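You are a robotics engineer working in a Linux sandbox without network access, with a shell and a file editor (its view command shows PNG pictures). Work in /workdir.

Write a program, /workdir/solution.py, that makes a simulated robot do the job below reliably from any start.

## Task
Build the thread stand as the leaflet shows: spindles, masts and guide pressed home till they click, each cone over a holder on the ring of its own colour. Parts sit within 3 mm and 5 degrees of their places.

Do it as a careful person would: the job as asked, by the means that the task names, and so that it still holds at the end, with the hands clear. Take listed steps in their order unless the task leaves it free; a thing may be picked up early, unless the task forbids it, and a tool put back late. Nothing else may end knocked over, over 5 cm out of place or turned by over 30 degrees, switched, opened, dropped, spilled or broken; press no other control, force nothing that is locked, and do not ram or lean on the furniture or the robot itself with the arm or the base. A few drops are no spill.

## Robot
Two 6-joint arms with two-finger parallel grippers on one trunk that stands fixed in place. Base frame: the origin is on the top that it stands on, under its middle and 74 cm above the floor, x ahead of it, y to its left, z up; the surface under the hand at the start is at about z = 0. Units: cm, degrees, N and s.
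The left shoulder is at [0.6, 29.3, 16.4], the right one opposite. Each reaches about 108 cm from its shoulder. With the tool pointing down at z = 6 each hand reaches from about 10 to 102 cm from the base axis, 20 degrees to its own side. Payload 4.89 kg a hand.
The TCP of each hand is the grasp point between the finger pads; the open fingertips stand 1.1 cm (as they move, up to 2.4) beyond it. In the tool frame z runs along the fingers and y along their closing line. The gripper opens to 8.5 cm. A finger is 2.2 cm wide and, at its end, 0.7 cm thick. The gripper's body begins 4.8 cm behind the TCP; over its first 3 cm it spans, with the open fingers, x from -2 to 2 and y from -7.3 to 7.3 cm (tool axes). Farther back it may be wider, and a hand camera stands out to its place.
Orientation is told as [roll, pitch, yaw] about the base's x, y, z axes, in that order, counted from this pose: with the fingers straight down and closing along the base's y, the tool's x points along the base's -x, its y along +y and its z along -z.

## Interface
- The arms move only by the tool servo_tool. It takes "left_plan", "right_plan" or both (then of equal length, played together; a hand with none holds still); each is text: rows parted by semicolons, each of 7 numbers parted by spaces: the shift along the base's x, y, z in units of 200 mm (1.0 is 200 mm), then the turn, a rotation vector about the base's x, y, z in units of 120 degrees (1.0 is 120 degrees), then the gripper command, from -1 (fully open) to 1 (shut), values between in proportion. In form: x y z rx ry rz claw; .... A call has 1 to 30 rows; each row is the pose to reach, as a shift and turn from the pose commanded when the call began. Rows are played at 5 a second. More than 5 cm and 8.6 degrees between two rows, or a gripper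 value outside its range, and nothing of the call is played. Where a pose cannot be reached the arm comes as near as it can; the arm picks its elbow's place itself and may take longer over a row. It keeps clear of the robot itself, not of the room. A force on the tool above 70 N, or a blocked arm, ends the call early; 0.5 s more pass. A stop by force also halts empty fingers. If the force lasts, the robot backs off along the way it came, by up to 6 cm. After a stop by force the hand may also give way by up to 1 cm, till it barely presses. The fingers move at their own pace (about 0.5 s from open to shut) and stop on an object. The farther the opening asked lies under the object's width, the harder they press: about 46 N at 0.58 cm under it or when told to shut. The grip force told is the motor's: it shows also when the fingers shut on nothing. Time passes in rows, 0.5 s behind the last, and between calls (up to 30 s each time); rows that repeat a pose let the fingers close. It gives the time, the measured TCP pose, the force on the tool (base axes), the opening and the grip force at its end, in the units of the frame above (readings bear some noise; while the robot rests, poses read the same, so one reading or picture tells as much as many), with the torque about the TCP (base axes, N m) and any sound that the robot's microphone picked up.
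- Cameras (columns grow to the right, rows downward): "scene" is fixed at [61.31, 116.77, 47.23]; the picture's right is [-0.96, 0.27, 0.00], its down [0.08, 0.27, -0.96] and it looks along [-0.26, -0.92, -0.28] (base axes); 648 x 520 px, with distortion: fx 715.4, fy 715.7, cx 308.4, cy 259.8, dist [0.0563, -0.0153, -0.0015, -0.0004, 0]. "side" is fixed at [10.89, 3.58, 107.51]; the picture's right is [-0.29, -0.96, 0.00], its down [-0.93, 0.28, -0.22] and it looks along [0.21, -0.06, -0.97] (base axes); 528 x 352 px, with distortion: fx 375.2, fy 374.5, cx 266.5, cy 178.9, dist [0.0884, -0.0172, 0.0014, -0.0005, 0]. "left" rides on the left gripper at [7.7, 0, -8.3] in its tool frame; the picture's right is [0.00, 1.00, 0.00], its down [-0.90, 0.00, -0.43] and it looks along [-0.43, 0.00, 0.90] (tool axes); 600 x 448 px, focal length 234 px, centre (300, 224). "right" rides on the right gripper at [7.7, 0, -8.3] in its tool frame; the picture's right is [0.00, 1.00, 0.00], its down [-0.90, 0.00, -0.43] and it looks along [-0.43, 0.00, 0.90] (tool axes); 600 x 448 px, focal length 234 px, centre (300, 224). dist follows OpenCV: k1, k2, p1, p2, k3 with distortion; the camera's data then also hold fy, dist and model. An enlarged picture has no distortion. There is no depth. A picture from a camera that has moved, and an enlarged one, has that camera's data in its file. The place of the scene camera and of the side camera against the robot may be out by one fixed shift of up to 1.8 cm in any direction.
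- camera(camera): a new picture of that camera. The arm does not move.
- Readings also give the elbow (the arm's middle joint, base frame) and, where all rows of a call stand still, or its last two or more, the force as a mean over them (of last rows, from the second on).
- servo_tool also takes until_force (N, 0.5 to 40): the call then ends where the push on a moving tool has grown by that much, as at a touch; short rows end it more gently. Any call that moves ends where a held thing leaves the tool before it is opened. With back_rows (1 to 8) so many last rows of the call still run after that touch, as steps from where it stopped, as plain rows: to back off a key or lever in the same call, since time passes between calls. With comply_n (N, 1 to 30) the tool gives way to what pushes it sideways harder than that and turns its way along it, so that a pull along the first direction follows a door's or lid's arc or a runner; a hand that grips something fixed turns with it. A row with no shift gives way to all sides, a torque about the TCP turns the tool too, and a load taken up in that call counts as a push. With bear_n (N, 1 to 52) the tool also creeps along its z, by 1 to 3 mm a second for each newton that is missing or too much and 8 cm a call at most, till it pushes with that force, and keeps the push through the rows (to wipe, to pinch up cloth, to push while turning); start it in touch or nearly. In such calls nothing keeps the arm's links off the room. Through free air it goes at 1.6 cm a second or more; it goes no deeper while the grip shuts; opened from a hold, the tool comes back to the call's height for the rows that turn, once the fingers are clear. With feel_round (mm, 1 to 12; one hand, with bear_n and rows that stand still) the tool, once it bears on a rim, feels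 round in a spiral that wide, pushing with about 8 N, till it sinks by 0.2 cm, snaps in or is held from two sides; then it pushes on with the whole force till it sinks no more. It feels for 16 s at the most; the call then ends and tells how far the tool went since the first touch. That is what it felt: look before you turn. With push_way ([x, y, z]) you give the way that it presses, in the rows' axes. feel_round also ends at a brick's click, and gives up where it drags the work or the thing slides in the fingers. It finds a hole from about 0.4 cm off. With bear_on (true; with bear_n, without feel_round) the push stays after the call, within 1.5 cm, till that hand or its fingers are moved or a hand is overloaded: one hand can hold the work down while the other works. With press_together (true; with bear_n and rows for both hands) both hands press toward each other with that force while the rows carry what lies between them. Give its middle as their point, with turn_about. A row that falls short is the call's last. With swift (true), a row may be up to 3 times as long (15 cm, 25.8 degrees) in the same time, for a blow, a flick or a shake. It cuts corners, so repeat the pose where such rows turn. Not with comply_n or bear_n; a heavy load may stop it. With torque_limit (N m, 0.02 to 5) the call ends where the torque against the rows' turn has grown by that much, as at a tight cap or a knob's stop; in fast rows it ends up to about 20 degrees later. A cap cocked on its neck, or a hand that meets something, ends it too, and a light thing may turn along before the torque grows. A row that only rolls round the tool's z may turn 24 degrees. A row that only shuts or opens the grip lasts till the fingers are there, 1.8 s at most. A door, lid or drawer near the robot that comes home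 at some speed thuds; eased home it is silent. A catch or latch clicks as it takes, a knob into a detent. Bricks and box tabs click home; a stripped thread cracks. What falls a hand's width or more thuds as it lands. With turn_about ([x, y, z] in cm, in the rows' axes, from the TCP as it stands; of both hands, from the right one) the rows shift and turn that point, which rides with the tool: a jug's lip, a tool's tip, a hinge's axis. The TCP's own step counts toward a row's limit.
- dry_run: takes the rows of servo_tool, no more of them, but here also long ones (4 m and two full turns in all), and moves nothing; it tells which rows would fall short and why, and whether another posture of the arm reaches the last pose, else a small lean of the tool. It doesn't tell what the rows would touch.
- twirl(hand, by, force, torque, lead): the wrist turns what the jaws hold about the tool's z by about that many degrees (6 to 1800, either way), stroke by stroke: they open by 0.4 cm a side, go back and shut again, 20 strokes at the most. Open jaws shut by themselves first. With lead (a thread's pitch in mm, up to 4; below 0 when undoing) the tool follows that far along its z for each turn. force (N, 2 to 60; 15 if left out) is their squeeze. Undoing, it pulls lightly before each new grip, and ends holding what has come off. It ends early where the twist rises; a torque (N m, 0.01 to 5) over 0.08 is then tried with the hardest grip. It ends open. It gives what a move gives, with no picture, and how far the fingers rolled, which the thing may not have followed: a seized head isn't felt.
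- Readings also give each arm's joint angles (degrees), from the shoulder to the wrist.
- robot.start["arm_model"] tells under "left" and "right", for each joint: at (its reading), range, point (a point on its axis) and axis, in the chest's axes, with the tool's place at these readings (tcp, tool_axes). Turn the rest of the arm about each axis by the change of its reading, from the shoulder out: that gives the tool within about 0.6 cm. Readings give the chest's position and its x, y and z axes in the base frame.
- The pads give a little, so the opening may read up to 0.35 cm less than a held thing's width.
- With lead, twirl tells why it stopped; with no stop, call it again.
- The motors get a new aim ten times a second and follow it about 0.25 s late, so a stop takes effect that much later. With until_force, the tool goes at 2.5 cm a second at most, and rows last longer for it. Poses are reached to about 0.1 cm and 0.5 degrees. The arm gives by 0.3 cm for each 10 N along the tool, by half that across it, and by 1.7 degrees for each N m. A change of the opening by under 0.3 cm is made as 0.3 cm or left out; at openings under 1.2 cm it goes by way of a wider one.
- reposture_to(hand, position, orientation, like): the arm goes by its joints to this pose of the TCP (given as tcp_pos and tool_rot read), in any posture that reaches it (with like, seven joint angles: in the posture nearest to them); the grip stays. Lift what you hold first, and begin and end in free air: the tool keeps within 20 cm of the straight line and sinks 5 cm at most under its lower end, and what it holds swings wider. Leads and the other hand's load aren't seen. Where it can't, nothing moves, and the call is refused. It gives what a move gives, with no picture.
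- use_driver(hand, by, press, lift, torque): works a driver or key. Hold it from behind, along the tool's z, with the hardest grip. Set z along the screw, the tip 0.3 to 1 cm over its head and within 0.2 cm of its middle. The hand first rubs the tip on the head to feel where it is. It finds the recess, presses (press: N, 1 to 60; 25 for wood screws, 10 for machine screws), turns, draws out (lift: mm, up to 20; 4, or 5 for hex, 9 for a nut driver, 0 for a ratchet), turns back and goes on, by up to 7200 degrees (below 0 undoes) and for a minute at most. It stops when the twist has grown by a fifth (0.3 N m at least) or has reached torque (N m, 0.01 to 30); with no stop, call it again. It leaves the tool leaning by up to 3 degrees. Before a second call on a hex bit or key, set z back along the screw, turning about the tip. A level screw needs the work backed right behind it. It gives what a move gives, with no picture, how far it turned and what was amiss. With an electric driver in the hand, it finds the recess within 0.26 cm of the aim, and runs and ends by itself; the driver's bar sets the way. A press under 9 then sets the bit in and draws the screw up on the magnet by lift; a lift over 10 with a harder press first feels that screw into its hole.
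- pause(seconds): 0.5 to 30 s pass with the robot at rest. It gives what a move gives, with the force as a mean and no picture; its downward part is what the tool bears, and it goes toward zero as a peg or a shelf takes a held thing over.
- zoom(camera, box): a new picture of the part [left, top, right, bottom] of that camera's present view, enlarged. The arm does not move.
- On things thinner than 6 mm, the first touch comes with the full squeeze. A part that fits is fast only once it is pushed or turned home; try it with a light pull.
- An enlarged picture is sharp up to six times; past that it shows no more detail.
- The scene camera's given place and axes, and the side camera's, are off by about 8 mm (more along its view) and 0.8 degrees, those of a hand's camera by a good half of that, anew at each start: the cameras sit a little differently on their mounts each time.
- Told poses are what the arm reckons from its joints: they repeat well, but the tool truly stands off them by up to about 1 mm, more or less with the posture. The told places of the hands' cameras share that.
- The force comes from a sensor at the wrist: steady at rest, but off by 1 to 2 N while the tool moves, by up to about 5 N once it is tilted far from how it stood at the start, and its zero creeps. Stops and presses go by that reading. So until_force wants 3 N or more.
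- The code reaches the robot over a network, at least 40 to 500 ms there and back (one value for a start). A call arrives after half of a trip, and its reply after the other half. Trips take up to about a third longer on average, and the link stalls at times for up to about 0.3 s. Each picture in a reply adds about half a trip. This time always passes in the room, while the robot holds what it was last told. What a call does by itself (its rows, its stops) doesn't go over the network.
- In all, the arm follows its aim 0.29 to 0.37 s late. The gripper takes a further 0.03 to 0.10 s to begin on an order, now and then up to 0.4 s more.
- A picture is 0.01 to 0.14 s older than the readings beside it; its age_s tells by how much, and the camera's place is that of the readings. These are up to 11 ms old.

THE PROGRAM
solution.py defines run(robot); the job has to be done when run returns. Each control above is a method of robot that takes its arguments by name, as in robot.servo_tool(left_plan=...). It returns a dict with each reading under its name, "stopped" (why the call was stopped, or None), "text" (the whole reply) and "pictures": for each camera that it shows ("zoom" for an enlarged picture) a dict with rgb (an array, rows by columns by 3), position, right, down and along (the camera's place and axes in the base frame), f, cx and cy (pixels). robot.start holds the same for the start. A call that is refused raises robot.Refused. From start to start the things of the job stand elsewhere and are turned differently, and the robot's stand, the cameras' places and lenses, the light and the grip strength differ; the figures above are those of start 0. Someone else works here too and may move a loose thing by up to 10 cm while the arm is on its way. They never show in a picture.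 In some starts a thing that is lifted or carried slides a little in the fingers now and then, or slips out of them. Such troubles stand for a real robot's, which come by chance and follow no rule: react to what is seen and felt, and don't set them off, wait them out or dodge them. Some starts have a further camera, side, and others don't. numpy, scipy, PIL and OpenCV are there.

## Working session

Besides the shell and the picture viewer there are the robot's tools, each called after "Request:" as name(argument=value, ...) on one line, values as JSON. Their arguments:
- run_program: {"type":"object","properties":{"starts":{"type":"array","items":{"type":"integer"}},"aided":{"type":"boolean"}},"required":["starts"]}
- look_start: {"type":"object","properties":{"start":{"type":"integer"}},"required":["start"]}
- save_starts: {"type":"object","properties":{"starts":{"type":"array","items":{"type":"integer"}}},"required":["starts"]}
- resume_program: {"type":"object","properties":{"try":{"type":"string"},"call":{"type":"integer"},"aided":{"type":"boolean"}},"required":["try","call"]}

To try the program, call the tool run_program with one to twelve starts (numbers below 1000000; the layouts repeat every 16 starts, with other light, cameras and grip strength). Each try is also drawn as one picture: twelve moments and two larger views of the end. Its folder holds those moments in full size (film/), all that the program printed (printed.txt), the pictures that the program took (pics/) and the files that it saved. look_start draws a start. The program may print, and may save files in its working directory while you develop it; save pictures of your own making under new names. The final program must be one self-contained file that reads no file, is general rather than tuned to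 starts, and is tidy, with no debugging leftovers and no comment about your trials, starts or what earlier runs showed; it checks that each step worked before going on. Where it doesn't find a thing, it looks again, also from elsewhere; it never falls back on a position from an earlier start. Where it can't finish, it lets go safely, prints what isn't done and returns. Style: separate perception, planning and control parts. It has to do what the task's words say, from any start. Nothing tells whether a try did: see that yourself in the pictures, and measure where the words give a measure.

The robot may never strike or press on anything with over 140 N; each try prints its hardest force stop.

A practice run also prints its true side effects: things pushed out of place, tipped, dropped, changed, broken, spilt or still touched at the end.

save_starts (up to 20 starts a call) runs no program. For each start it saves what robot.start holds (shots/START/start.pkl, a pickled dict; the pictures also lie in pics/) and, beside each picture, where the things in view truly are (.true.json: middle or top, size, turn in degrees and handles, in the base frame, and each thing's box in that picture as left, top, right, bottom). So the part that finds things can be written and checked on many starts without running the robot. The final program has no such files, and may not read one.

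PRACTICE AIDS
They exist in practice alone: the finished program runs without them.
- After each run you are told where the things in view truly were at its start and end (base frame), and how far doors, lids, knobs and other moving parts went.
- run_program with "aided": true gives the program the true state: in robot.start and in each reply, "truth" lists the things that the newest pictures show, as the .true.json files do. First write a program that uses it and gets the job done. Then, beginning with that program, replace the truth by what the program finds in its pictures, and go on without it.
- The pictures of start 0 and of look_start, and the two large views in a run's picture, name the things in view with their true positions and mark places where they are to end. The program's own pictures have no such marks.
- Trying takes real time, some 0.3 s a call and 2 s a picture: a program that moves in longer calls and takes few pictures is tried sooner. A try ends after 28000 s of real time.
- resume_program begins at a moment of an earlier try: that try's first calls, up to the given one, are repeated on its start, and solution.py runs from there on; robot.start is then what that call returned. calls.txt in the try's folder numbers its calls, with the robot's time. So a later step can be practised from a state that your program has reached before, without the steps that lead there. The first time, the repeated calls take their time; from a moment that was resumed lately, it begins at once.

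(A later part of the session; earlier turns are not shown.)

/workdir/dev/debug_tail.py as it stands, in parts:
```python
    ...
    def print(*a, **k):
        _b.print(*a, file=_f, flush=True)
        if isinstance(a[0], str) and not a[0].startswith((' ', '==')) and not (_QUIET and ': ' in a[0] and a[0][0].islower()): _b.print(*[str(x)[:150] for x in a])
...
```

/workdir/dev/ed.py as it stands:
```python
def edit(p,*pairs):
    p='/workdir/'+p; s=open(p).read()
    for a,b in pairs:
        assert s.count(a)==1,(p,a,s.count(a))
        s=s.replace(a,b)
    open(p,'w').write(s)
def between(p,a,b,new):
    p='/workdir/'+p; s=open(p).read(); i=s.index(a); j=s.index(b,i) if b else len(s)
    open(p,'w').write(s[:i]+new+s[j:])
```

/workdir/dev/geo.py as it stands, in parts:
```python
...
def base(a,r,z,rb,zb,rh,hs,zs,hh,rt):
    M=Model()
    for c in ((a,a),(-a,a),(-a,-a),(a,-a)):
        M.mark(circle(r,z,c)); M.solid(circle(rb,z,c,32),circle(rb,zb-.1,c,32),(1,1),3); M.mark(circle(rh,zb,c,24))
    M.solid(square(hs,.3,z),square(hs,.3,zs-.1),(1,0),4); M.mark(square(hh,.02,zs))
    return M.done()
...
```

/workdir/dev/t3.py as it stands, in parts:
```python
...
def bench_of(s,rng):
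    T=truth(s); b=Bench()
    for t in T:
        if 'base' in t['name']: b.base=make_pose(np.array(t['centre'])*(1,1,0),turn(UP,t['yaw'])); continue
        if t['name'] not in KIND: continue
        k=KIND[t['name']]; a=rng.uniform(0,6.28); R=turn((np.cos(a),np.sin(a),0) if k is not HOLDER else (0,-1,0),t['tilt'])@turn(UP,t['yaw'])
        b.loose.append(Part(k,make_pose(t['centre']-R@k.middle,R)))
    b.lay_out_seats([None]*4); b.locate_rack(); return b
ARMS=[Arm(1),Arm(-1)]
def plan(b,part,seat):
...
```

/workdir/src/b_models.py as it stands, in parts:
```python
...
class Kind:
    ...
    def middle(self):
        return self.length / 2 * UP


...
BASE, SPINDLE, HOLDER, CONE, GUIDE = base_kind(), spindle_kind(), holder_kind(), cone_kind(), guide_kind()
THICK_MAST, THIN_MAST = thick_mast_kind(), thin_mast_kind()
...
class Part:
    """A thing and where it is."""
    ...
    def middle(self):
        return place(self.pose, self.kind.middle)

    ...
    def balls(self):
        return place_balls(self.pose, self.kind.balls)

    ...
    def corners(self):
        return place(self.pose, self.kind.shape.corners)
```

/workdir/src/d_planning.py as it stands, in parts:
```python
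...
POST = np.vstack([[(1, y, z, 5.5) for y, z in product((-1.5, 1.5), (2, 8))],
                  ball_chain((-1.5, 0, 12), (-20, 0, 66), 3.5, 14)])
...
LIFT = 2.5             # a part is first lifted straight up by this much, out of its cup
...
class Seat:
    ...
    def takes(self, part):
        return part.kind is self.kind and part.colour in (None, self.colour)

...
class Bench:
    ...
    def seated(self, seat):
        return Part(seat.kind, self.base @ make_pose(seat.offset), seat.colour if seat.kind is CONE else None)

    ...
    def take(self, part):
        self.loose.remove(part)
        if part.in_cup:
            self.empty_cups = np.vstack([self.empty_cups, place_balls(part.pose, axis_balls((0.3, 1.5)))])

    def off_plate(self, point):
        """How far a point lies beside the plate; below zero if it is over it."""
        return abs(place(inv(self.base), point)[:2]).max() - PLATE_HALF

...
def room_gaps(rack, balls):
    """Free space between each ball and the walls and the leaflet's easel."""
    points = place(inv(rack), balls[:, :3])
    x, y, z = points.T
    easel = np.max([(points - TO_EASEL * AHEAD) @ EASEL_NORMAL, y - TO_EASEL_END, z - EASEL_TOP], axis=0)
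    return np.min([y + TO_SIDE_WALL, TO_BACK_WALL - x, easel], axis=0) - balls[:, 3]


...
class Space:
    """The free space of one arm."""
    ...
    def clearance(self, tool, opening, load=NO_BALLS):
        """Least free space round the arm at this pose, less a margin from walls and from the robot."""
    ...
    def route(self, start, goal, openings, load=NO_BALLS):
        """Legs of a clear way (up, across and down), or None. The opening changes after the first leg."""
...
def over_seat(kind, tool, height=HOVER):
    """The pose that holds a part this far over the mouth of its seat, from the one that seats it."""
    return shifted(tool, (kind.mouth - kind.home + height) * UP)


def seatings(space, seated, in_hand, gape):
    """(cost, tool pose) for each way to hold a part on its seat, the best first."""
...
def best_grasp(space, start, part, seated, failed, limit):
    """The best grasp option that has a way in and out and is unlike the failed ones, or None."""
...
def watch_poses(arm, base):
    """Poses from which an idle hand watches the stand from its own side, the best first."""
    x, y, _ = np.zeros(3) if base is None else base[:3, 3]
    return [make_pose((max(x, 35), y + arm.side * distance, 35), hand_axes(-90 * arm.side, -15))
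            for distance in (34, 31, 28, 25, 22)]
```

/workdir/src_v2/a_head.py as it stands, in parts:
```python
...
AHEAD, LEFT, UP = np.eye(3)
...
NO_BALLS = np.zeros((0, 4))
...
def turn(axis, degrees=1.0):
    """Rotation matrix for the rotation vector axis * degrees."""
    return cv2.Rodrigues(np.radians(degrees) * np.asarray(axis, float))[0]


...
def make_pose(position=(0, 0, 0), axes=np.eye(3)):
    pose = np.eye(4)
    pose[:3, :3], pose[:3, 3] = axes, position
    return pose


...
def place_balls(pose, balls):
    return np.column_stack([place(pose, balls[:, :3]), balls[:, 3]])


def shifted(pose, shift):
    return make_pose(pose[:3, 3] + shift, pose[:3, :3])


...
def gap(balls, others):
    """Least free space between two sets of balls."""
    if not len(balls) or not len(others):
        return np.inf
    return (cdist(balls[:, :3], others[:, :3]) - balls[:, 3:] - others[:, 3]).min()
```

```bash
cd /workdir && cat dev/t3.py dev/t2.py dev/t4.py dev/tail_drop.py dev/debug_tail.py dev/mk.sh dev/show.sh dev/ed.py
```

```text
from t2 import *
KIND={'spindle':SPINDLE,'cone holder':HOLDER,'thread cone':CONE,'thick mast':THICK_MAST,'thin mast':THIN_MAST,'thread guide':GUIDE}
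def bench_of(s,rng):
    T=truth(s); b=Bench()
    for t in T:
        if 'base' in t['name']: b.base=make_pose(np.array(t['centre'])*(1,1,0),turn(UP,t['yaw'])); continue
        if t['name'] not in KIND: continue
        k=KIND[t['name']]; a=rng.uniform(0,6.28); R=turn((np.cos(a),np.sin(a),0) if k is not HOLDER else (0,-1,0),t['tilt'])@turn(UP,t['yaw'])
        b.loose.append(Part(k,make_pose(t['centre']-R@k.middle,R)))
    b.lay_out_seats([None]*4); b.locate_rack(); return b
ARMS=[Arm(1),Arm(-1)]
def plan(b,part,seat):
    park={a:next(p for p in watch_poses(a,b.base) if Space(a,b.balls(),NO_BALLS,b.rack).clearance(p,8.5)>0) for a in ARMS}
    opts=[]
    for a,o in (ARMS,ARMS[::-1]):
        sp=Space(a,b.balls(part),o.balls(park[o],8.5),b.rack); opts.append((*best_grasp(sp,park[a],part,b.seated(seat),[]),a,sp))
    c,t,a,sp=min(opts,key=lambda o:o[0])
    if t is None: return c,t,a,None
    ih=inv(t)@part.pose; K=part.kind
    r=any(sp.route(shifted(t,LIFT*UP),over_seat(K,x),K.width,place_balls(ih,K.balls)) for _,x in seatings(sp,b.seated(seat),ih))
    return c,t,a,r
if __name__=='__main__':
  for s in map(int,sys.argv[1:]) if sys.argv[1:] else range(16):
    rng=np.random.default_rng(s); b=bench_of(s,rng); t0=time.time()
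    for seat in b.seats:
        part=next(p for p in b.loose if seat.takes(p)); c,t,a,r=plan(b,part,seat)
        if not r or c>35: print(s,'FAIL' if not r else '',part.kind.name,part.middle,'side',a.side,'cost %.0f'%c,t is not None and a.posture(t))
        b.loose.remove(part); seat.filled=True
    print(s,'time %.0f'%(time.time()-t0),end='; ')
import pickle,time,sys,json,glob
exec(''.join(open('../src/'+f).read() for f in ('a_head.py','b_models.py','c_perception.py','d_planning.py')))
np.set_printoptions(suppress=True,linewidth=200,precision=1)
def truth(s):
    out={}
    for f in glob.glob(f'../shots/{s}/pics/*.true.json'):
        d=json.load(open(f))
        for t in (d['things'] if isinstance(d,dict) else d):
            out[(t['name'],tuple(t['centre']))]=t
    return list(out.values())
if __name__=='__main__':
  print(open('../shots/0/pics/000_side.true.json').read()[:1500])
  for s in range(16):
    st=pickle.load(open(f'../shots/{s}/start.pkl','rb')); T=truth(s)
    sp=np.mean([t['centre'] for t in T if t['name']=='spindle'],0)
    print(s,len(T),st['left_tcp_pos'],st['left_tool_rot'],st['right_tcp_pos'],st['right_tool_rot'],sp,[t['centre'] for t in T if 'base' in t['name']])
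from t3 import *
rng=np.random.default_rng(int(sys.argv[1])); res=Counter()
for it in range(60):
    s=rng.integers(16); b=bench_of(s,rng); k=rng.integers(14)
    for seat in b.seats[:k+1]:
        part=next(p for p in b.loose if seat.takes(p)); b.loose.remove(part); seat.filled=True
    seat.filled=False; K=seat.kind
    while 1:
        R=turn(UP,rng.uniform(0,360))@K.fallen.stances[0]; p=np.array([rng.uniform(10,48),rng.uniform(-40,30),0]); z=-(K.shape.corners@R[2]).min()+1.4*b.is_over_plate(p)
        part=Part(K,make_pose((p-R@K.middle)*(1,1,0)+z*UP,R))
        if gap(part.balls,np.vstack([b.balls(),POST]))>-.3 and room_gaps(b.rack,part.balls).min()>0 and norm(abs(p[:2])-(6,42))>11: break
    b.loose.append(part); t0=time.time(); c,t,a,r=plan(b,part,seat)
    o='none' if t is None else 'direct' if r else 'regrasp'; res[o]+=1
    if o!='direct': print(s,o,K.name,part.middle,R[:,2],'base',b.base[:2,3],'cost %.0f gap %.1f'%(c,gap(part.balls,b.balls(part))),'t %.0f'%(time.time()-t0))
print(res)


# ---------------- deliberate drops, for practice ----------------
_RNG = [None]; _DUE = [None]; _LEFT = [0]; ATTEMPTS = 6; _PDROP = {'spindle': .5, 'cone holder': .5, 'cone': .5}
_grip1 = Hand.grip
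def _grip2(self, part):
    _grip1(self, part); _DUE[0] = None
    if _LEFT[0]: _LEFT[0] -= 1; _DUE[0] = int(_RNG[0].integers(4, 27))
Hand.grip = _grip2
_play0 = Hand.play
def _play(self, twists, **o):
    if self.held and _DUE[0] is not None:
        if 'until_force' in o: _DUE[0] = 0; twists = [STILL] * 2
        if _DUE[0] < len(twists):
            k, _DUE[0] = _DUE[0], None; kind = self.held.kind
            tw = (list(twists) + [twists[-1]] * 3)[:k + 2]; tw += [tw[-1]] * 2
            rows = ";".join(" ".join(f"{v:.5f}" for v in (*t[:3] / 20, *t[3:] / 120, 1 if i < k else 1 - 2 * (kind.width + 1.3) / 8.5)) for i, t in enumerate(tw))
            before = [t['centre'] for t in self.link.call('camera', camera='scene')['truth']]
            self.link.call('servo_tool', **{self.name + '_plan': rows})
            self.link.call('pause', seconds=3)
            T = self.link.call('camera', camera='scene')['truth']
            print('  #%d DROP' % _N[0], kind.name, 'from', self.pose[:3, 3], 'base', _B[0].bench.base[:2, 3], '->', [(t['name'], t['centre'], t['tilt']) for t in T if min(norm(np.subtract(t['centre'], c)) for c in before) > .4])
            return _play0(self, [STILL] * 4)
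        _DUE[0] -= len(twists)
    return _play0(self, twists, **o)
Hand.play = _play
class _Skip(Exception): pass
_search0 = Scout.search
def _search(self, kind, near):
    n = sum(p.kind is kind for p in self.bench.loose); _search0(self, kind, near)
    if sum(p.kind is kind for p in self.bench.loose) == n: raise _Skip('search failed')
Scout.search = _search
_fill1 = Builder.fill
def _fill2(self, seat):
    if _RNG[0] is None: _RNG[0] = np.random.default_rng(int(abs(self.rig.link.robot.start['pictures']['scene']['f']) * 1000) + _SEED)
    b = self.bench
    if any(s.kind is k and s.colour == seat.colour for s in _SKIPPED for k in {HOLDER: [SPINDLE], CONE: [SPINDLE, HOLDER], THIN_MAST: [THICK_MAST], GUIDE: [THICK_MAST, THIN_MAST]}.get(seat.kind, [])):
        _SKIPPED.append(seat); b.seats = [s for s in b.seats if s is not seat]; return
    _LEFT[0] = int(_RNG[0].random() < _PDROP.get(seat.kind.name, .85)); d = _LEFT[0]
    try:
        _fill1(self, seat)
        if d: print('  RECOVERED', seat.kind.name)
    except (Setback, _Skip) as e:
        print('FAILED', seat, e); _SKIPPED.append(seat); b.seats = [s for s in b.seats if s is not seat]
        for h in self.rig.hands:
            if h.held: self.put_down(h)
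Builder.fill = _fill2
_SKIPPED = []; _SEED = 0; _QUIET = True


# ---------------- development wrapper ----------------
import pickle as _pk, time as _tm, traceback as _tb, sys as _sys
np.set_printoptions(suppress=True, linewidth=200, precision=2)
_QUIET = False; _EV = []; _N = [0]; _TRUTH = [None]; _T = [0.]
_NAMES = {'spindle':'spindle','cone holder':'cone holder','cone':'thread cone','thick mast':'thick mast','thin mast':'thin mast','guide':'thread guide','base':'thread stand base'}
_KINDS = {id(k.shape): k for k in (BASE,) + LEAFLET_ORDER}
_KINDS.update({id(k.at_first.in_cup): k for k in LEAFLET_ORDER if k.at_first.in_cup})
_call0 = Link.call
def _call(self, control, **a):
    r = _call0(self, control, **a); _N[0] += 1
    if 'truth' in r: _TRUTH[0] = r['truth']
    _T[0] = r.get('t', _T[0])
    _EV.append(('call', _N[0], control, a, {k: v for k, v in r.items() if k not in ('pictures', 'text', 'arm_model')}))
    if control == 'servo_tool':
        s = 'left' if 'left_plan' in a else 'right'
        ex = {k[:60]: str(v)[:110] for k, v in r.items() if k not in self.robot.start and 'joints allow' not in k and 'mean' not in k and k != 'truth' and 'as much as was asked' not in str(v)}
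        if ex or len(a) > 1:
            print('    #%d' % _N[0], s, {k: v for k, v in a.items() if 'plan' not in k}, 'stop' if r['stopped'] else '', r[s + '_tcp_pos'], 'F', r[s + '_force'], 'op', r[s + '_opening'], ex or '')
    elif 'heard' in r: print('    #%d heard' % _N[0], r['heard'])
    return r
Link.call = _call
_view0 = View.__init__
def _view(self, *a, **k):
    _view0(self, *a, **k); self.n = _N[0]
View.__init__ = _view
def _vs(v): return dict(n=v.n, told=v.told, pose=v.pose.copy(), focal=v.focal, centre=v.centre, blockers=v.blockers.astype(np.float32))
def _err(kind, pose):
    if pose is None: return ''
    m = place(pose, kind.middle if kind is not BASE else 1.8 * UP); o = '%s tilt %.1f' % (m, angle_between(pose[:3, 2], UP))
    c = [t for t in _TRUTH[0] or [] if t['name'] == _NAMES[kind.name]]
    if c:
        t = min(c, key=lambda t: norm(t['centre'] - m)); o += ' ERR %s true tilt %d' % (m - t['centre'], t['tilt'])
        if not kind.is_round: o += ' dyaw %.1f' % ((np.degrees(np.arctan2(pose[1, 0], pose[0, 0])) - t['yaw'] + 45) % 90 - 45)
    return o
_track0 = track
def track(shape, views, guess, doubt, *a, **k):
    t0 = _tm.process_time(); r = _track0(shape, views, guess, doubt, *a, **k); who = _sys._getframe(1).f_code.co_name
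    if who == 'measure_on_stand': who = _sys._getframe(2).f_code.co_name
    kind = _KINDS.get(id(shape), BASE)
    _EV.append(('fit', who, kind.name, [_vs(v) for v in views], guess, doubt, a, k, r, _TRUTH[0], [s.filled for s in _B[0].bench.seats]))
    print('  #%d %s %s sup %s moved %s' % (_N[0], who, kind.name, np.array(r[1]), twist_between(guess, r[0], guess[:3, 3])), _err(kind, r[0]), 'cpu %.1f' % (_tm.process_time() - t0))
    return r
_rec0 = recognise
def _ci(kind, cue): return next((i for i, c in enumerate((kind.at_first, *kind.astray)) if c.stances is cue.stances), 9)
def recognise(kind, cue, view, spot, *a, **k):
    r = _rec0(kind, cue, view, spot, *a, **k)
    _EV.append(('rec', kind.name, _ci(kind, cue), _vs(view), spot, r, _TRUTH[0], cue.floor))
    print('  #%d recognise %s/%d at %s sup %.2f' % (_N[0], kind.name, _ci(kind, cue), spot, r[1]), _err(BASE if kind.name == 'base' else kind, r[0]) if r[1] > .4 else '')
    return r
_spots0 = spots
def spots(view, kind, cue, colour=None):
    r = _spots0(view, kind, cue, colour); _EV.append(('spots', kind.name, _ci(kind, cue), colour, _vs(view), r, _TRUTH[0])); return r
_cal0 = calibrate
def calibrate(views, base):
    r = _cal0(views, base); _EV.append(('cal', [_vs(v) for v in views], base, r))
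    print('  calibrate', len(views), r[2], r[0][:3, 3], turn_vector(r[0][:3, :3]), _err(BASE, r[1])); return r
_fill0 = Builder.fill
def _fill(self, seat, *a):
    print('== %s  (#%d t=%.0f real=%.0f)' % (getattr(seat, 'name', seat), _N[0], _T[0], _tm.time() - _T0[0])); return _fill0(self, seat, *a)
Builder.fill = _fill
_B = [None]; _T0 = [0]; _binit = Builder.__init__
def _bi(self, robot): _B[0] = self; _binit(self, robot)
Builder.__init__ = _bi
_grip0 = Hand.close_on
def _grip(self, part, grip):
    print('  #%d grip' % _N[0], self.name, (grip.height, grip.play), 'posture', self.arm.posture(self.pose), 'in hand', place(inv(self.pose) @ part.pose, grip.height * UP), (inv(self.pose) @ part.pose)[:3, 2]); _grip0(self, part, grip)
Hand.close_on = _grip
def _verdict(robot):
    b = _B[0].bench
    if _TRUTH[0] is None or b.base is None: return
    T = robot.camera(camera='scene')['truth']; base = levelled(b.base); bad = []; worst = 0
    tb = [t for t in T if t['name'] == _NAMES['base']]
    if tb: base[:2, 3] = (np.array(tb[0]['centre'][:2]) + np.mean([t['centre'][:2] for t in T if norm(np.subtract(t['centre'], tb[0]['centre'])[:2]) < .3], 0)) / 2
    for s in b.seats:
        m = place(base, s.offset + s.kind.middle); c = [t for t in T if t['name'] == _NAMES[s.kind.name]]
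        if not c: continue
        t = min(c, key=lambda t: norm(t['centre'] - m)); d = norm(t['centre'] - m)
        if d < 3: worst = max(worst, d)
        if s.filled and (d > .27 or t['tilt'] > 4): bad.append('%s %.2f %d' % (s, d, t['tilt']))
    print('VERDICT filled %d/15 worst %.2f bad %s' % (sum(s.filled for s in b.seats), worst, bad))
_run0 = run
def run(robot):
    _T0[0] = _tm.time()
    global print
    import builtins as _b; _f = open('log.txt', 'w')
    def print(*a, **k):
        _b.print(*a, file=_f, flush=True)
        if isinstance(a[0], str) and not a[0].startswith((' ', '==')) and not (_QUIET and ': ' in a[0] and a[0][0].islower()): _b.print(*[str(x)[:150] for x in a])
    try: _run0(robot)
    except Exception: print(' ' + _tb.format_exc()); print('CRASH', _tb.format_exc()[-150:])
    _verdict(robot)
    print('END calls', _N[0], 't', _T[0], 'real %.0f' % (_tm.time() - _T0[0]))
    _pk.dump(_EV, open('ev.pkl', 'wb'))
#!/bin/bash
cd /workdir; cat src/[a-f]_*.py > solution.py
for f in "$@"; do cat dev/$f >> solution.py; done
python3 -c "import ast;ast.parse(open('solution.py').read())" && wc -l solution.py
show () 
{ 
    awk -v a=$2 -v b=$3 '{ if (match($0,/#[0-9]+/)) n=substr($0,RSTART+1,RLENGTH-1)+0; if (n>=a && n<=b) print }' runs/$1/log.txt | grep -v "locate_stand" | cut -c1-230
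}
def edit(p,*pairs):
    p='/workdir/'+p; s=open(p).read()
    for a,b in pairs:
        assert s.count(a)==1,(p,a,s.count(a))
        s=s.replace(a,b)
    open(p,'w').write(s)
def between(p,a,b,new):
    p='/workdir/'+p; s=open(p).read(); i=s.index(a); j=s.index(b,i) if b else len(s)
    open(p,'w').write(s[:i]+new+s[j:])
```

```bash
cd /workdir && python3 - <<'E'
import sys; sys.path.insert(0,'/workdir/dev')
from ed import *
between('dev/t3.py','def plan(','if __name__','''def plan(b,part,seat):
    park={a:next(p for p in watch_poses(a,b.base) if Space(a,b.balls(),NO_BALLS,b.rack).clearance(p,8.5)>0) for a in ARMS}
    best=(np.inf,None,None,ARMS[0],None)
    for a in sorted(ARMS,key=lambda a:-a.side*part.middle[1]):
        o=ARMS[a is ARMS[0]]
        sp=Space(a,b.balls(part),o.balls(park[o],8.5),b.rack); r=best_grasp(sp,park[a],part,b.seated(seat),[],best[0])
        if r: best=(*r,a,sp)
    c,t,g,a,sp=best
    if t is None: return c,t,a,None,g
    ih=inv(t)@part.pose; K=part.kind
    r=any(sp.route(shifted(t,LIFT*UP),over_seat(K,x),(g.width,)*2,place_balls(ih,K.balls)) for _,x in seatings(sp,b.seated(seat),ih,g.gape))
    return c,t,a,r,g
''')
edit('dev/t3.py',('c,t,a,r=plan','c,t,a,r,g=plan'),("if not r or c>35: print(s,","if not r or c>35 or g is not part.kind.grips[0]: print(s,g,"))
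open('dev/t4.py','w').write('''from t3 import *
rng=np.random.default_rng(int(sys.argv[1])); res=Counter()
TILT={SPINDLE:90,HOLDER:98,CONE:95,THICK_MAST:89,THIN_MAST:89}
for it in range(int(sys.argv[2])):
    s=rng.integers(16); b=bench_of(s,rng); k=rng.integers(14)
    for seat in b.seats[:k+1]:
        part=next(p for p in b.loose if seat.takes(p)); b.take(part); seat.filled=True
    seat.filled=False; K=seat.kind; src=part.middle; dst=b.seated(seat).middle
    while 1:
        R=turn(UP,rng.uniform(0,360))@turn(LEFT,TILT[K]); p=(src+(dst-src)*rng.uniform()+rng.normal(0,7,3))*(1,1,0); z=-(K.shape.corners@R[2]).min()+1.4*(b.off_plate(p)<0)
        part=Part(K,make_pose((p-R@K.middle)*(1,1,0)+z*UP,R))
        if gap(part.balls,np.vstack([b.balls(),POST]))>-.3 and room_gaps(b.rack,part.balls).min()>0 and norm(abs(p[:2])-(6,42))>11: break
    b.loose.append(part); t0=time.time(); c,t,a,r,g=plan(b,part,seat)
    o='none' if t is None else 'direct' if r else 'regrasp'; res[o]+=1
    if o!='direct' or time.time()-t0>5: print(s,o,K.name,part.middle,R[:,2],'base',b.base[:2,3],'cost %.0f gap %.1f'%(c,gap(part.balls,b.balls(part))),'t %.0f'%(time.time()-t0))
print(res)
''')
E
cd dev && (timeout 550 python3 t3.py > o1.txt 2>&1 &  timeout 550 python3 t4.py 1 120 > o2.txt 2>&1; wait); cat o1.txt; echo; cat o2.txt
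```

```text
0 Grip(height=1.3, width=3.2, play=2.0)  cone holder [ 18.8 -41.6   2.2] side -1 cost 77 [ -25.7   24.5    3.8   35.2  -18.1 -157.5]
0 time 6; 1 Grip(height=1.3, width=3.2, play=2.0)  cone holder [ 18.5 -31.6   2.3] side -1 cost 57 [  10.2   19.2    4.2   13.6  -12.4 -168.4]
1 Grip(height=1.4, width=2.4, play=2.0)  guide [11.4 26.9  1.6] side 1 cost 38 [-36.5  22.7   4.   22.8  10.5 156.7]
1 time 5; 2 time 6; 3 Grip(height=1.3, width=3.2, play=2.0)  cone holder [ 18.6 -34.8   2.2] side -1 cost 56 [   7.    19.6    4.1   16.6  -18.3 -155.5]
3 Grip(height=1.4, width=2.4, play=2.0)  guide [21.1 37.8  2.4] side 1 cost 39 [ 18.   22.3   4.8  22.6  11.1 155.2]
3 time 5; 4 Grip(height=1.3, width=3.2, play=2.0)  cone holder [  7.9 -27.1   1.8] side -1 cost 38 [ 53.5  25.9   3.7  32.3 -14.3  21.3]
4 time 4; 5 time 4; 6 Grip(height=1.3, width=3.2, play=2.0)  cone holder [ 17.5 -31.7   2.2] side -1 cost 55 [  10.    20.2    4.1   18.3  -12.1 -167.2]
6 Grip(height=1.3, width=3.2, play=2.0)  cone holder [ 20.4 -39.9   2.6] side -1 cost 37 [ -14.1   20.3    4.6   17.   -18.6 -133.7]
6 Grip(height=1.4, width=2.4, play=2.0)  guide [19.7 28.3  2.2] side 1 cost 40 [-19.1  23.7   4.5  15.7  10.8   0.9]
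6 time 5; 7 Grip(height=1.3, width=3.2, play=2.0)  cone holder [  3.6 -18.6   1.8] side -1 cost 36 [61.9 33.6  3.7 35.  -0.6  0.9]
7 Grip(height=1.3, width=3.2, play=2.0)  cone holder [  0.1 -28.    1.8] side -1 cost 55 [74.7 28.9  3.6 44.2 -9.4  9.5]
7 time 4; 8 Grip(height=1.3, width=3.2, play=2.0)  cone holder [ 18.5 -41.9   2.2] side -1 cost 71 [-28.   28.3   3.5  48.6 -17.9  16.4]
8 time 4; 9 Grip(height=1.3, width=3.2, play=2.0)  cone holder [ 16.8 -32.3   1.8] side -1 cost 35 [  18.6   20.4    3.8   17.5  -18.1 -135.4]
9 Grip(height=1.4, width=2.4, play=2.0)  guide [19.6 33.7  2.4] side 1 cost 38 [ -1.1  22.7   4.8  21.8  12.5 151.5]
9 time 3; 10 Grip(height=1.4, width=2.4, play=2.0)  guide [19.4 25.6  2.2] side 1 cost 37 [ -23.4   20.3    4.5    4.2    7.6 -160.2]
10 time 3; 11 Grip(height=1.3, width=3.2, play=2.0)  cone holder [ 17.7 -36.    1.8] side -1 cost 46 [   6.1   23.4    3.7   28.9  -20.6 -147.5]
11 time 5; 12 time 4; 13 Grip(height=1.3, width=3.2, play=2.0)  cone holder [ 18.8 -32.1   2.2] side -1 cost 53 [   3.1   20.4    4.1   18.    -9.8 -167.3]
13 time 5; 14 time 4; 15 time 4; 
0 regrasp spindle [ 33.2 -28.2   0.4] [-1.  -0.2  0. ] base [26.5 -4.4] cost 118 gap 2.4 t 1
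12 regrasp cone holder [ 31.3 -13.7   1.5] [-0.5  0.8 -0.1] base [38.9  1.8] cost 126 gap 4.5 t 1
2 regrasp spindle [ 38.  -38.3   0.4] [0.8 0.6 0. ] base [26.7 -0.4] cost 135 gap 2.0 t 1
14 regrasp thick mast [ 41.5 -20.7   1. ] [ 0.1 -1.   0. ] base [35.5 -2.3] cost 117 gap 4.2 t 1
11 none cone holder [ 24.1 -18.8   2.9] [-0.7  0.7 -0.1] base [ 27.2 -10.7] cost inf gap -0.2 t 0
5 regrasp spindle [ 30.4 -39.2   0.4] [-0.8 -0.6  0. ] base [33.   0.8] cost 140 gap 2.3 t 1
2 none cone holder [15.8 -5.2  1.5] [ 0.7  0.7 -0.1] base [26.7 -0.4] cost inf gap 0.4 t 0
8 regrasp cone holder [31.2 -5.2  2.9] [-0.9 -0.5 -0.1] base [30.4 -0.6] cost 198 gap 0.0 t 0
5 regrasp cone [35.8 31.6  2.4] [-1.  -0.1 -0.1] base [33.   0.8] cost 116 gap 3.1 t 0
7 regrasp thick mast [36.8  6.8  1. ] [-0.6  0.8  0. ] base [25.4  1.1] cost 149 gap -0.1 t 1
11 regrasp cone holder [ 30.7 -23.6   1.5] [-0.4 -0.9 -0.1] base [ 27.2 -10.7] cost 138 gap 1.6 t 0
7 regrasp cone holder [ 17.8 -16.4   1.5] [-0.9 -0.3 -0.1] base [25.4  1.1] cost 129 gap 7.0 t 0
10 regrasp cone holder [22.6 13.5  1.5] [-0.2  1.  -0.1] base [27.1  0.5] cost 122 gap 1.8 t 0
1 regrasp cone [28.9 32.5  2.4] [ 1.   0.1 -0.1] base [27.7  0.9] cost 116 gap 2.7 t 0
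1 none cone holder [15.9  3.5  1.5] [-0.3  1.  -0.1] base [27.7  0.9] cost inf gap 0.6 t 0
14 regrasp cone holder [32.   8.   1.5] [ 0.4  0.9 -0.1] base [35.5 -2.3] cost 150 gap -0.0 t 0
3 regrasp cone holder [20.3 -3.   1.5] [ 0.5  0.8 -0.1] base [28.4  4.1] cost 151 gap -0.0 t 0
4 none cone [29.1  1.9  2.4] [ 0.3 -1.  -0.1] base [40.6 -1.3] cost inf gap 0.5 t 0
7 none cone holder [  3.1 -17.4   1.5] [ 0.3  0.9 -0.1] base [25.4  1.1] cost inf gap 14.9 t 0
12 regrasp cone [62.8 39.7  2.4] [ 0.6  0.8 -0.1] base [38.9  1.8] cost 120 gap 26.6 t 0
2 regrasp cone [38.  31.3  2.4] [ 1.   0.1 -0.1] base [26.7 -0.4] cost 115 gap 6.7 t 0
2 none cone holder [19.4  1.8  2.9] [ 0.8 -0.5 -0.1] base [26.7 -0.4] cost inf gap 0.1 t 0
6 regrasp cone holder [ 35.5 -23.5   1.5] [-0.9 -0.3 -0.1] base [36.8 -0.1] cost 119 gap 5.2 t 0
0 regrasp cone holder [ 28.1 -22.2   1.5] [-0.8 -0.6 -0.1] base [26.5 -4.4] cost 123 gap 4.7 t 0
13 regrasp spindle [40.2 16.6  0.4] [-0.9  0.4  0. ] base [29.2  0.1] cost 162 gap 3.7 t 1
8 regrasp cone holder [28.5 13.4  1.5] [ 1.   0.  -0.1] base [30.4 -0.6] cost 227 gap 1.4 t 0
10 regrasp cone [28.8 49.5  2.4] [-0.9 -0.5 -0.1] base [27.1  0.5] cost 127 gap 12.7 t 0
8 regrasp cone [25.  11.9  2.4] [-0.3 -0.9 -0.1] base [30.4 -0.6] cost 144 gap 0.3 t 0
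8 none cone [50.9 -6.4  2.4] [ 0.2  1.  -0.1] base [30.4 -0.6] cost inf gap 7.9 t 0
14 regrasp cone holder [ 22.2 -11.2   1.5] [-0.2 -1.  -0.1] base [35.5 -2.3] cost 121 gap 4.2 t 0
1 regrasp cone holder [14.9  6.   1.5] [-1.   0.1 -0.1] base [27.7  0.9] cost 134 gap 0.3 t 0
13 regrasp cone holder [ 36.7 -16.3   1.5] [-0.7  0.7 -0.1] base [29.2  0.1] cost 128 gap 6.7 t 0
7 regrasp cone holder [ 17.4 -14.9   1.5] [-0.9  0.4 -0.1] base [25.4  1.1] cost 145 gap 5.9 t 0
6 regrasp cone [45.3 38.3  2.4] [ 0.5 -0.9 -0.1] base [36.8 -0.1] cost 141 gap 1.2 t 0
7 regrasp cone holder [  4.4 -20.1   1.5] [-0.3 -0.9 -0.1] base [25.4  1.1] cost 159 gap 15.3 t 0
6 none cone holder [27.3  3.1  2.9] [-0.5 -0.9 -0.1] base [36.8 -0.1] cost inf gap 0.2 t 0
12 none spindle [ 44.  -33.8   0.4] [-0.9 -0.5  0. ] base [38.9  1.8] cost inf gap 0.6 t 0
15 regrasp spindle [ 29.7 -38.8   0.4] [-0.6  0.8  0. ] base [ 35.5 -14.2] cost 132 gap 1.3 t 0
5 regrasp spindle [ 38.1 -39.4   0.4] [-0.9 -0.5  0. ] base [33.   0.8] cost 200 gap 0.7 t 0
8 regrasp cone holder [ 20.6 -25.7   1.5] [ 0.3 -0.9 -0.1] base [30.4 -0.6] cost 147 gap 13.1 t 0
7 regrasp cone [29.2 42.1  2.4] [-0.4  0.9 -0.1] base [25.4  1.1] cost 155 gap 5.1 t 0
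8 regrasp cone [25.8 17.4  2.4] [ 0.1  1.  -0.1] base [30.4 -0.6] cost 120 gap 3.6 t 0
2 none cone holder [ 26.2 -11.7   1.5] [-1.   0.3 -0.1] base [26.7 -0.4] cost inf gap 1.1 t 0
7 regrasp cone holder [36.6  3.   1.5] [-1.   0.2 -0.1] base [25.4  1.1] cost 138 gap 0.4 t 0
15 none cone holder [ 24.9 -36.    1.5] [ 0.2 -1.  -0.1] base [ 35.5 -14.2] cost inf gap 4.6 t 0
7 regrasp cone holder [  6.8 -16.4   1.5] [-1.   0.2 -0.1] base [25.4  1.1] cost 162 gap 9.6 t 0
6 none cone holder [31.9 -6.3  2.9] [ 0.4 -0.9 -0.1] base [36.8 -0.1] cost inf gap 0.1 t 0
0 regrasp spindle [ 31.9 -35.1   0.4] [-0.8 -0.6  0. ] base [26.5 -4.4] cost 174 gap 0.9 t 0
4 regrasp cone [46.5 24.9  2.4] [ 1.   0.3 -0.1] base [40.6 -1.3] cost 80 gap 13.4 t 0
13 regrasp cone holder [ 20.4 -20.4   1.5] [-0.1 -1.  -0.1] base [29.2  0.1] cost 126 gap 7.9 t 0
14 regrasp spindle [ 28.6 -25.5   0.4] [1.  0.2 0. ] base [35.5 -2.3] cost 111 gap 4.6 t 0
12 regrasp cone [28.2 11.   2.4] [-0.3 -1.  -0.1] base [38.9  1.8] cost 151 gap 0.5 t 0
3 regrasp cone holder [ 35.6 -20.    1.5] [ 1.   0.2 -0.1] base [28.4  4.1] cost 123 gap 4.9 t 0
5 regrasp spindle [ 34.1 -16.8   0.4] [ 1.  -0.2  0. ] base [33.   0.8] cost 112 gap 6.2 t 1
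8 regrasp cone holder [17.3 -0.9  1.5] [-1.  -0.  -0.1] base [30.4 -0.6] cost 126 gap 1.8 t 0
Counter({'direct': 65, 'regrasp': 43, 'none': 12})
```

```bash
cd /workdir && dev/mk.sh debug_tail.py
```

```text
1951 solution.py
```

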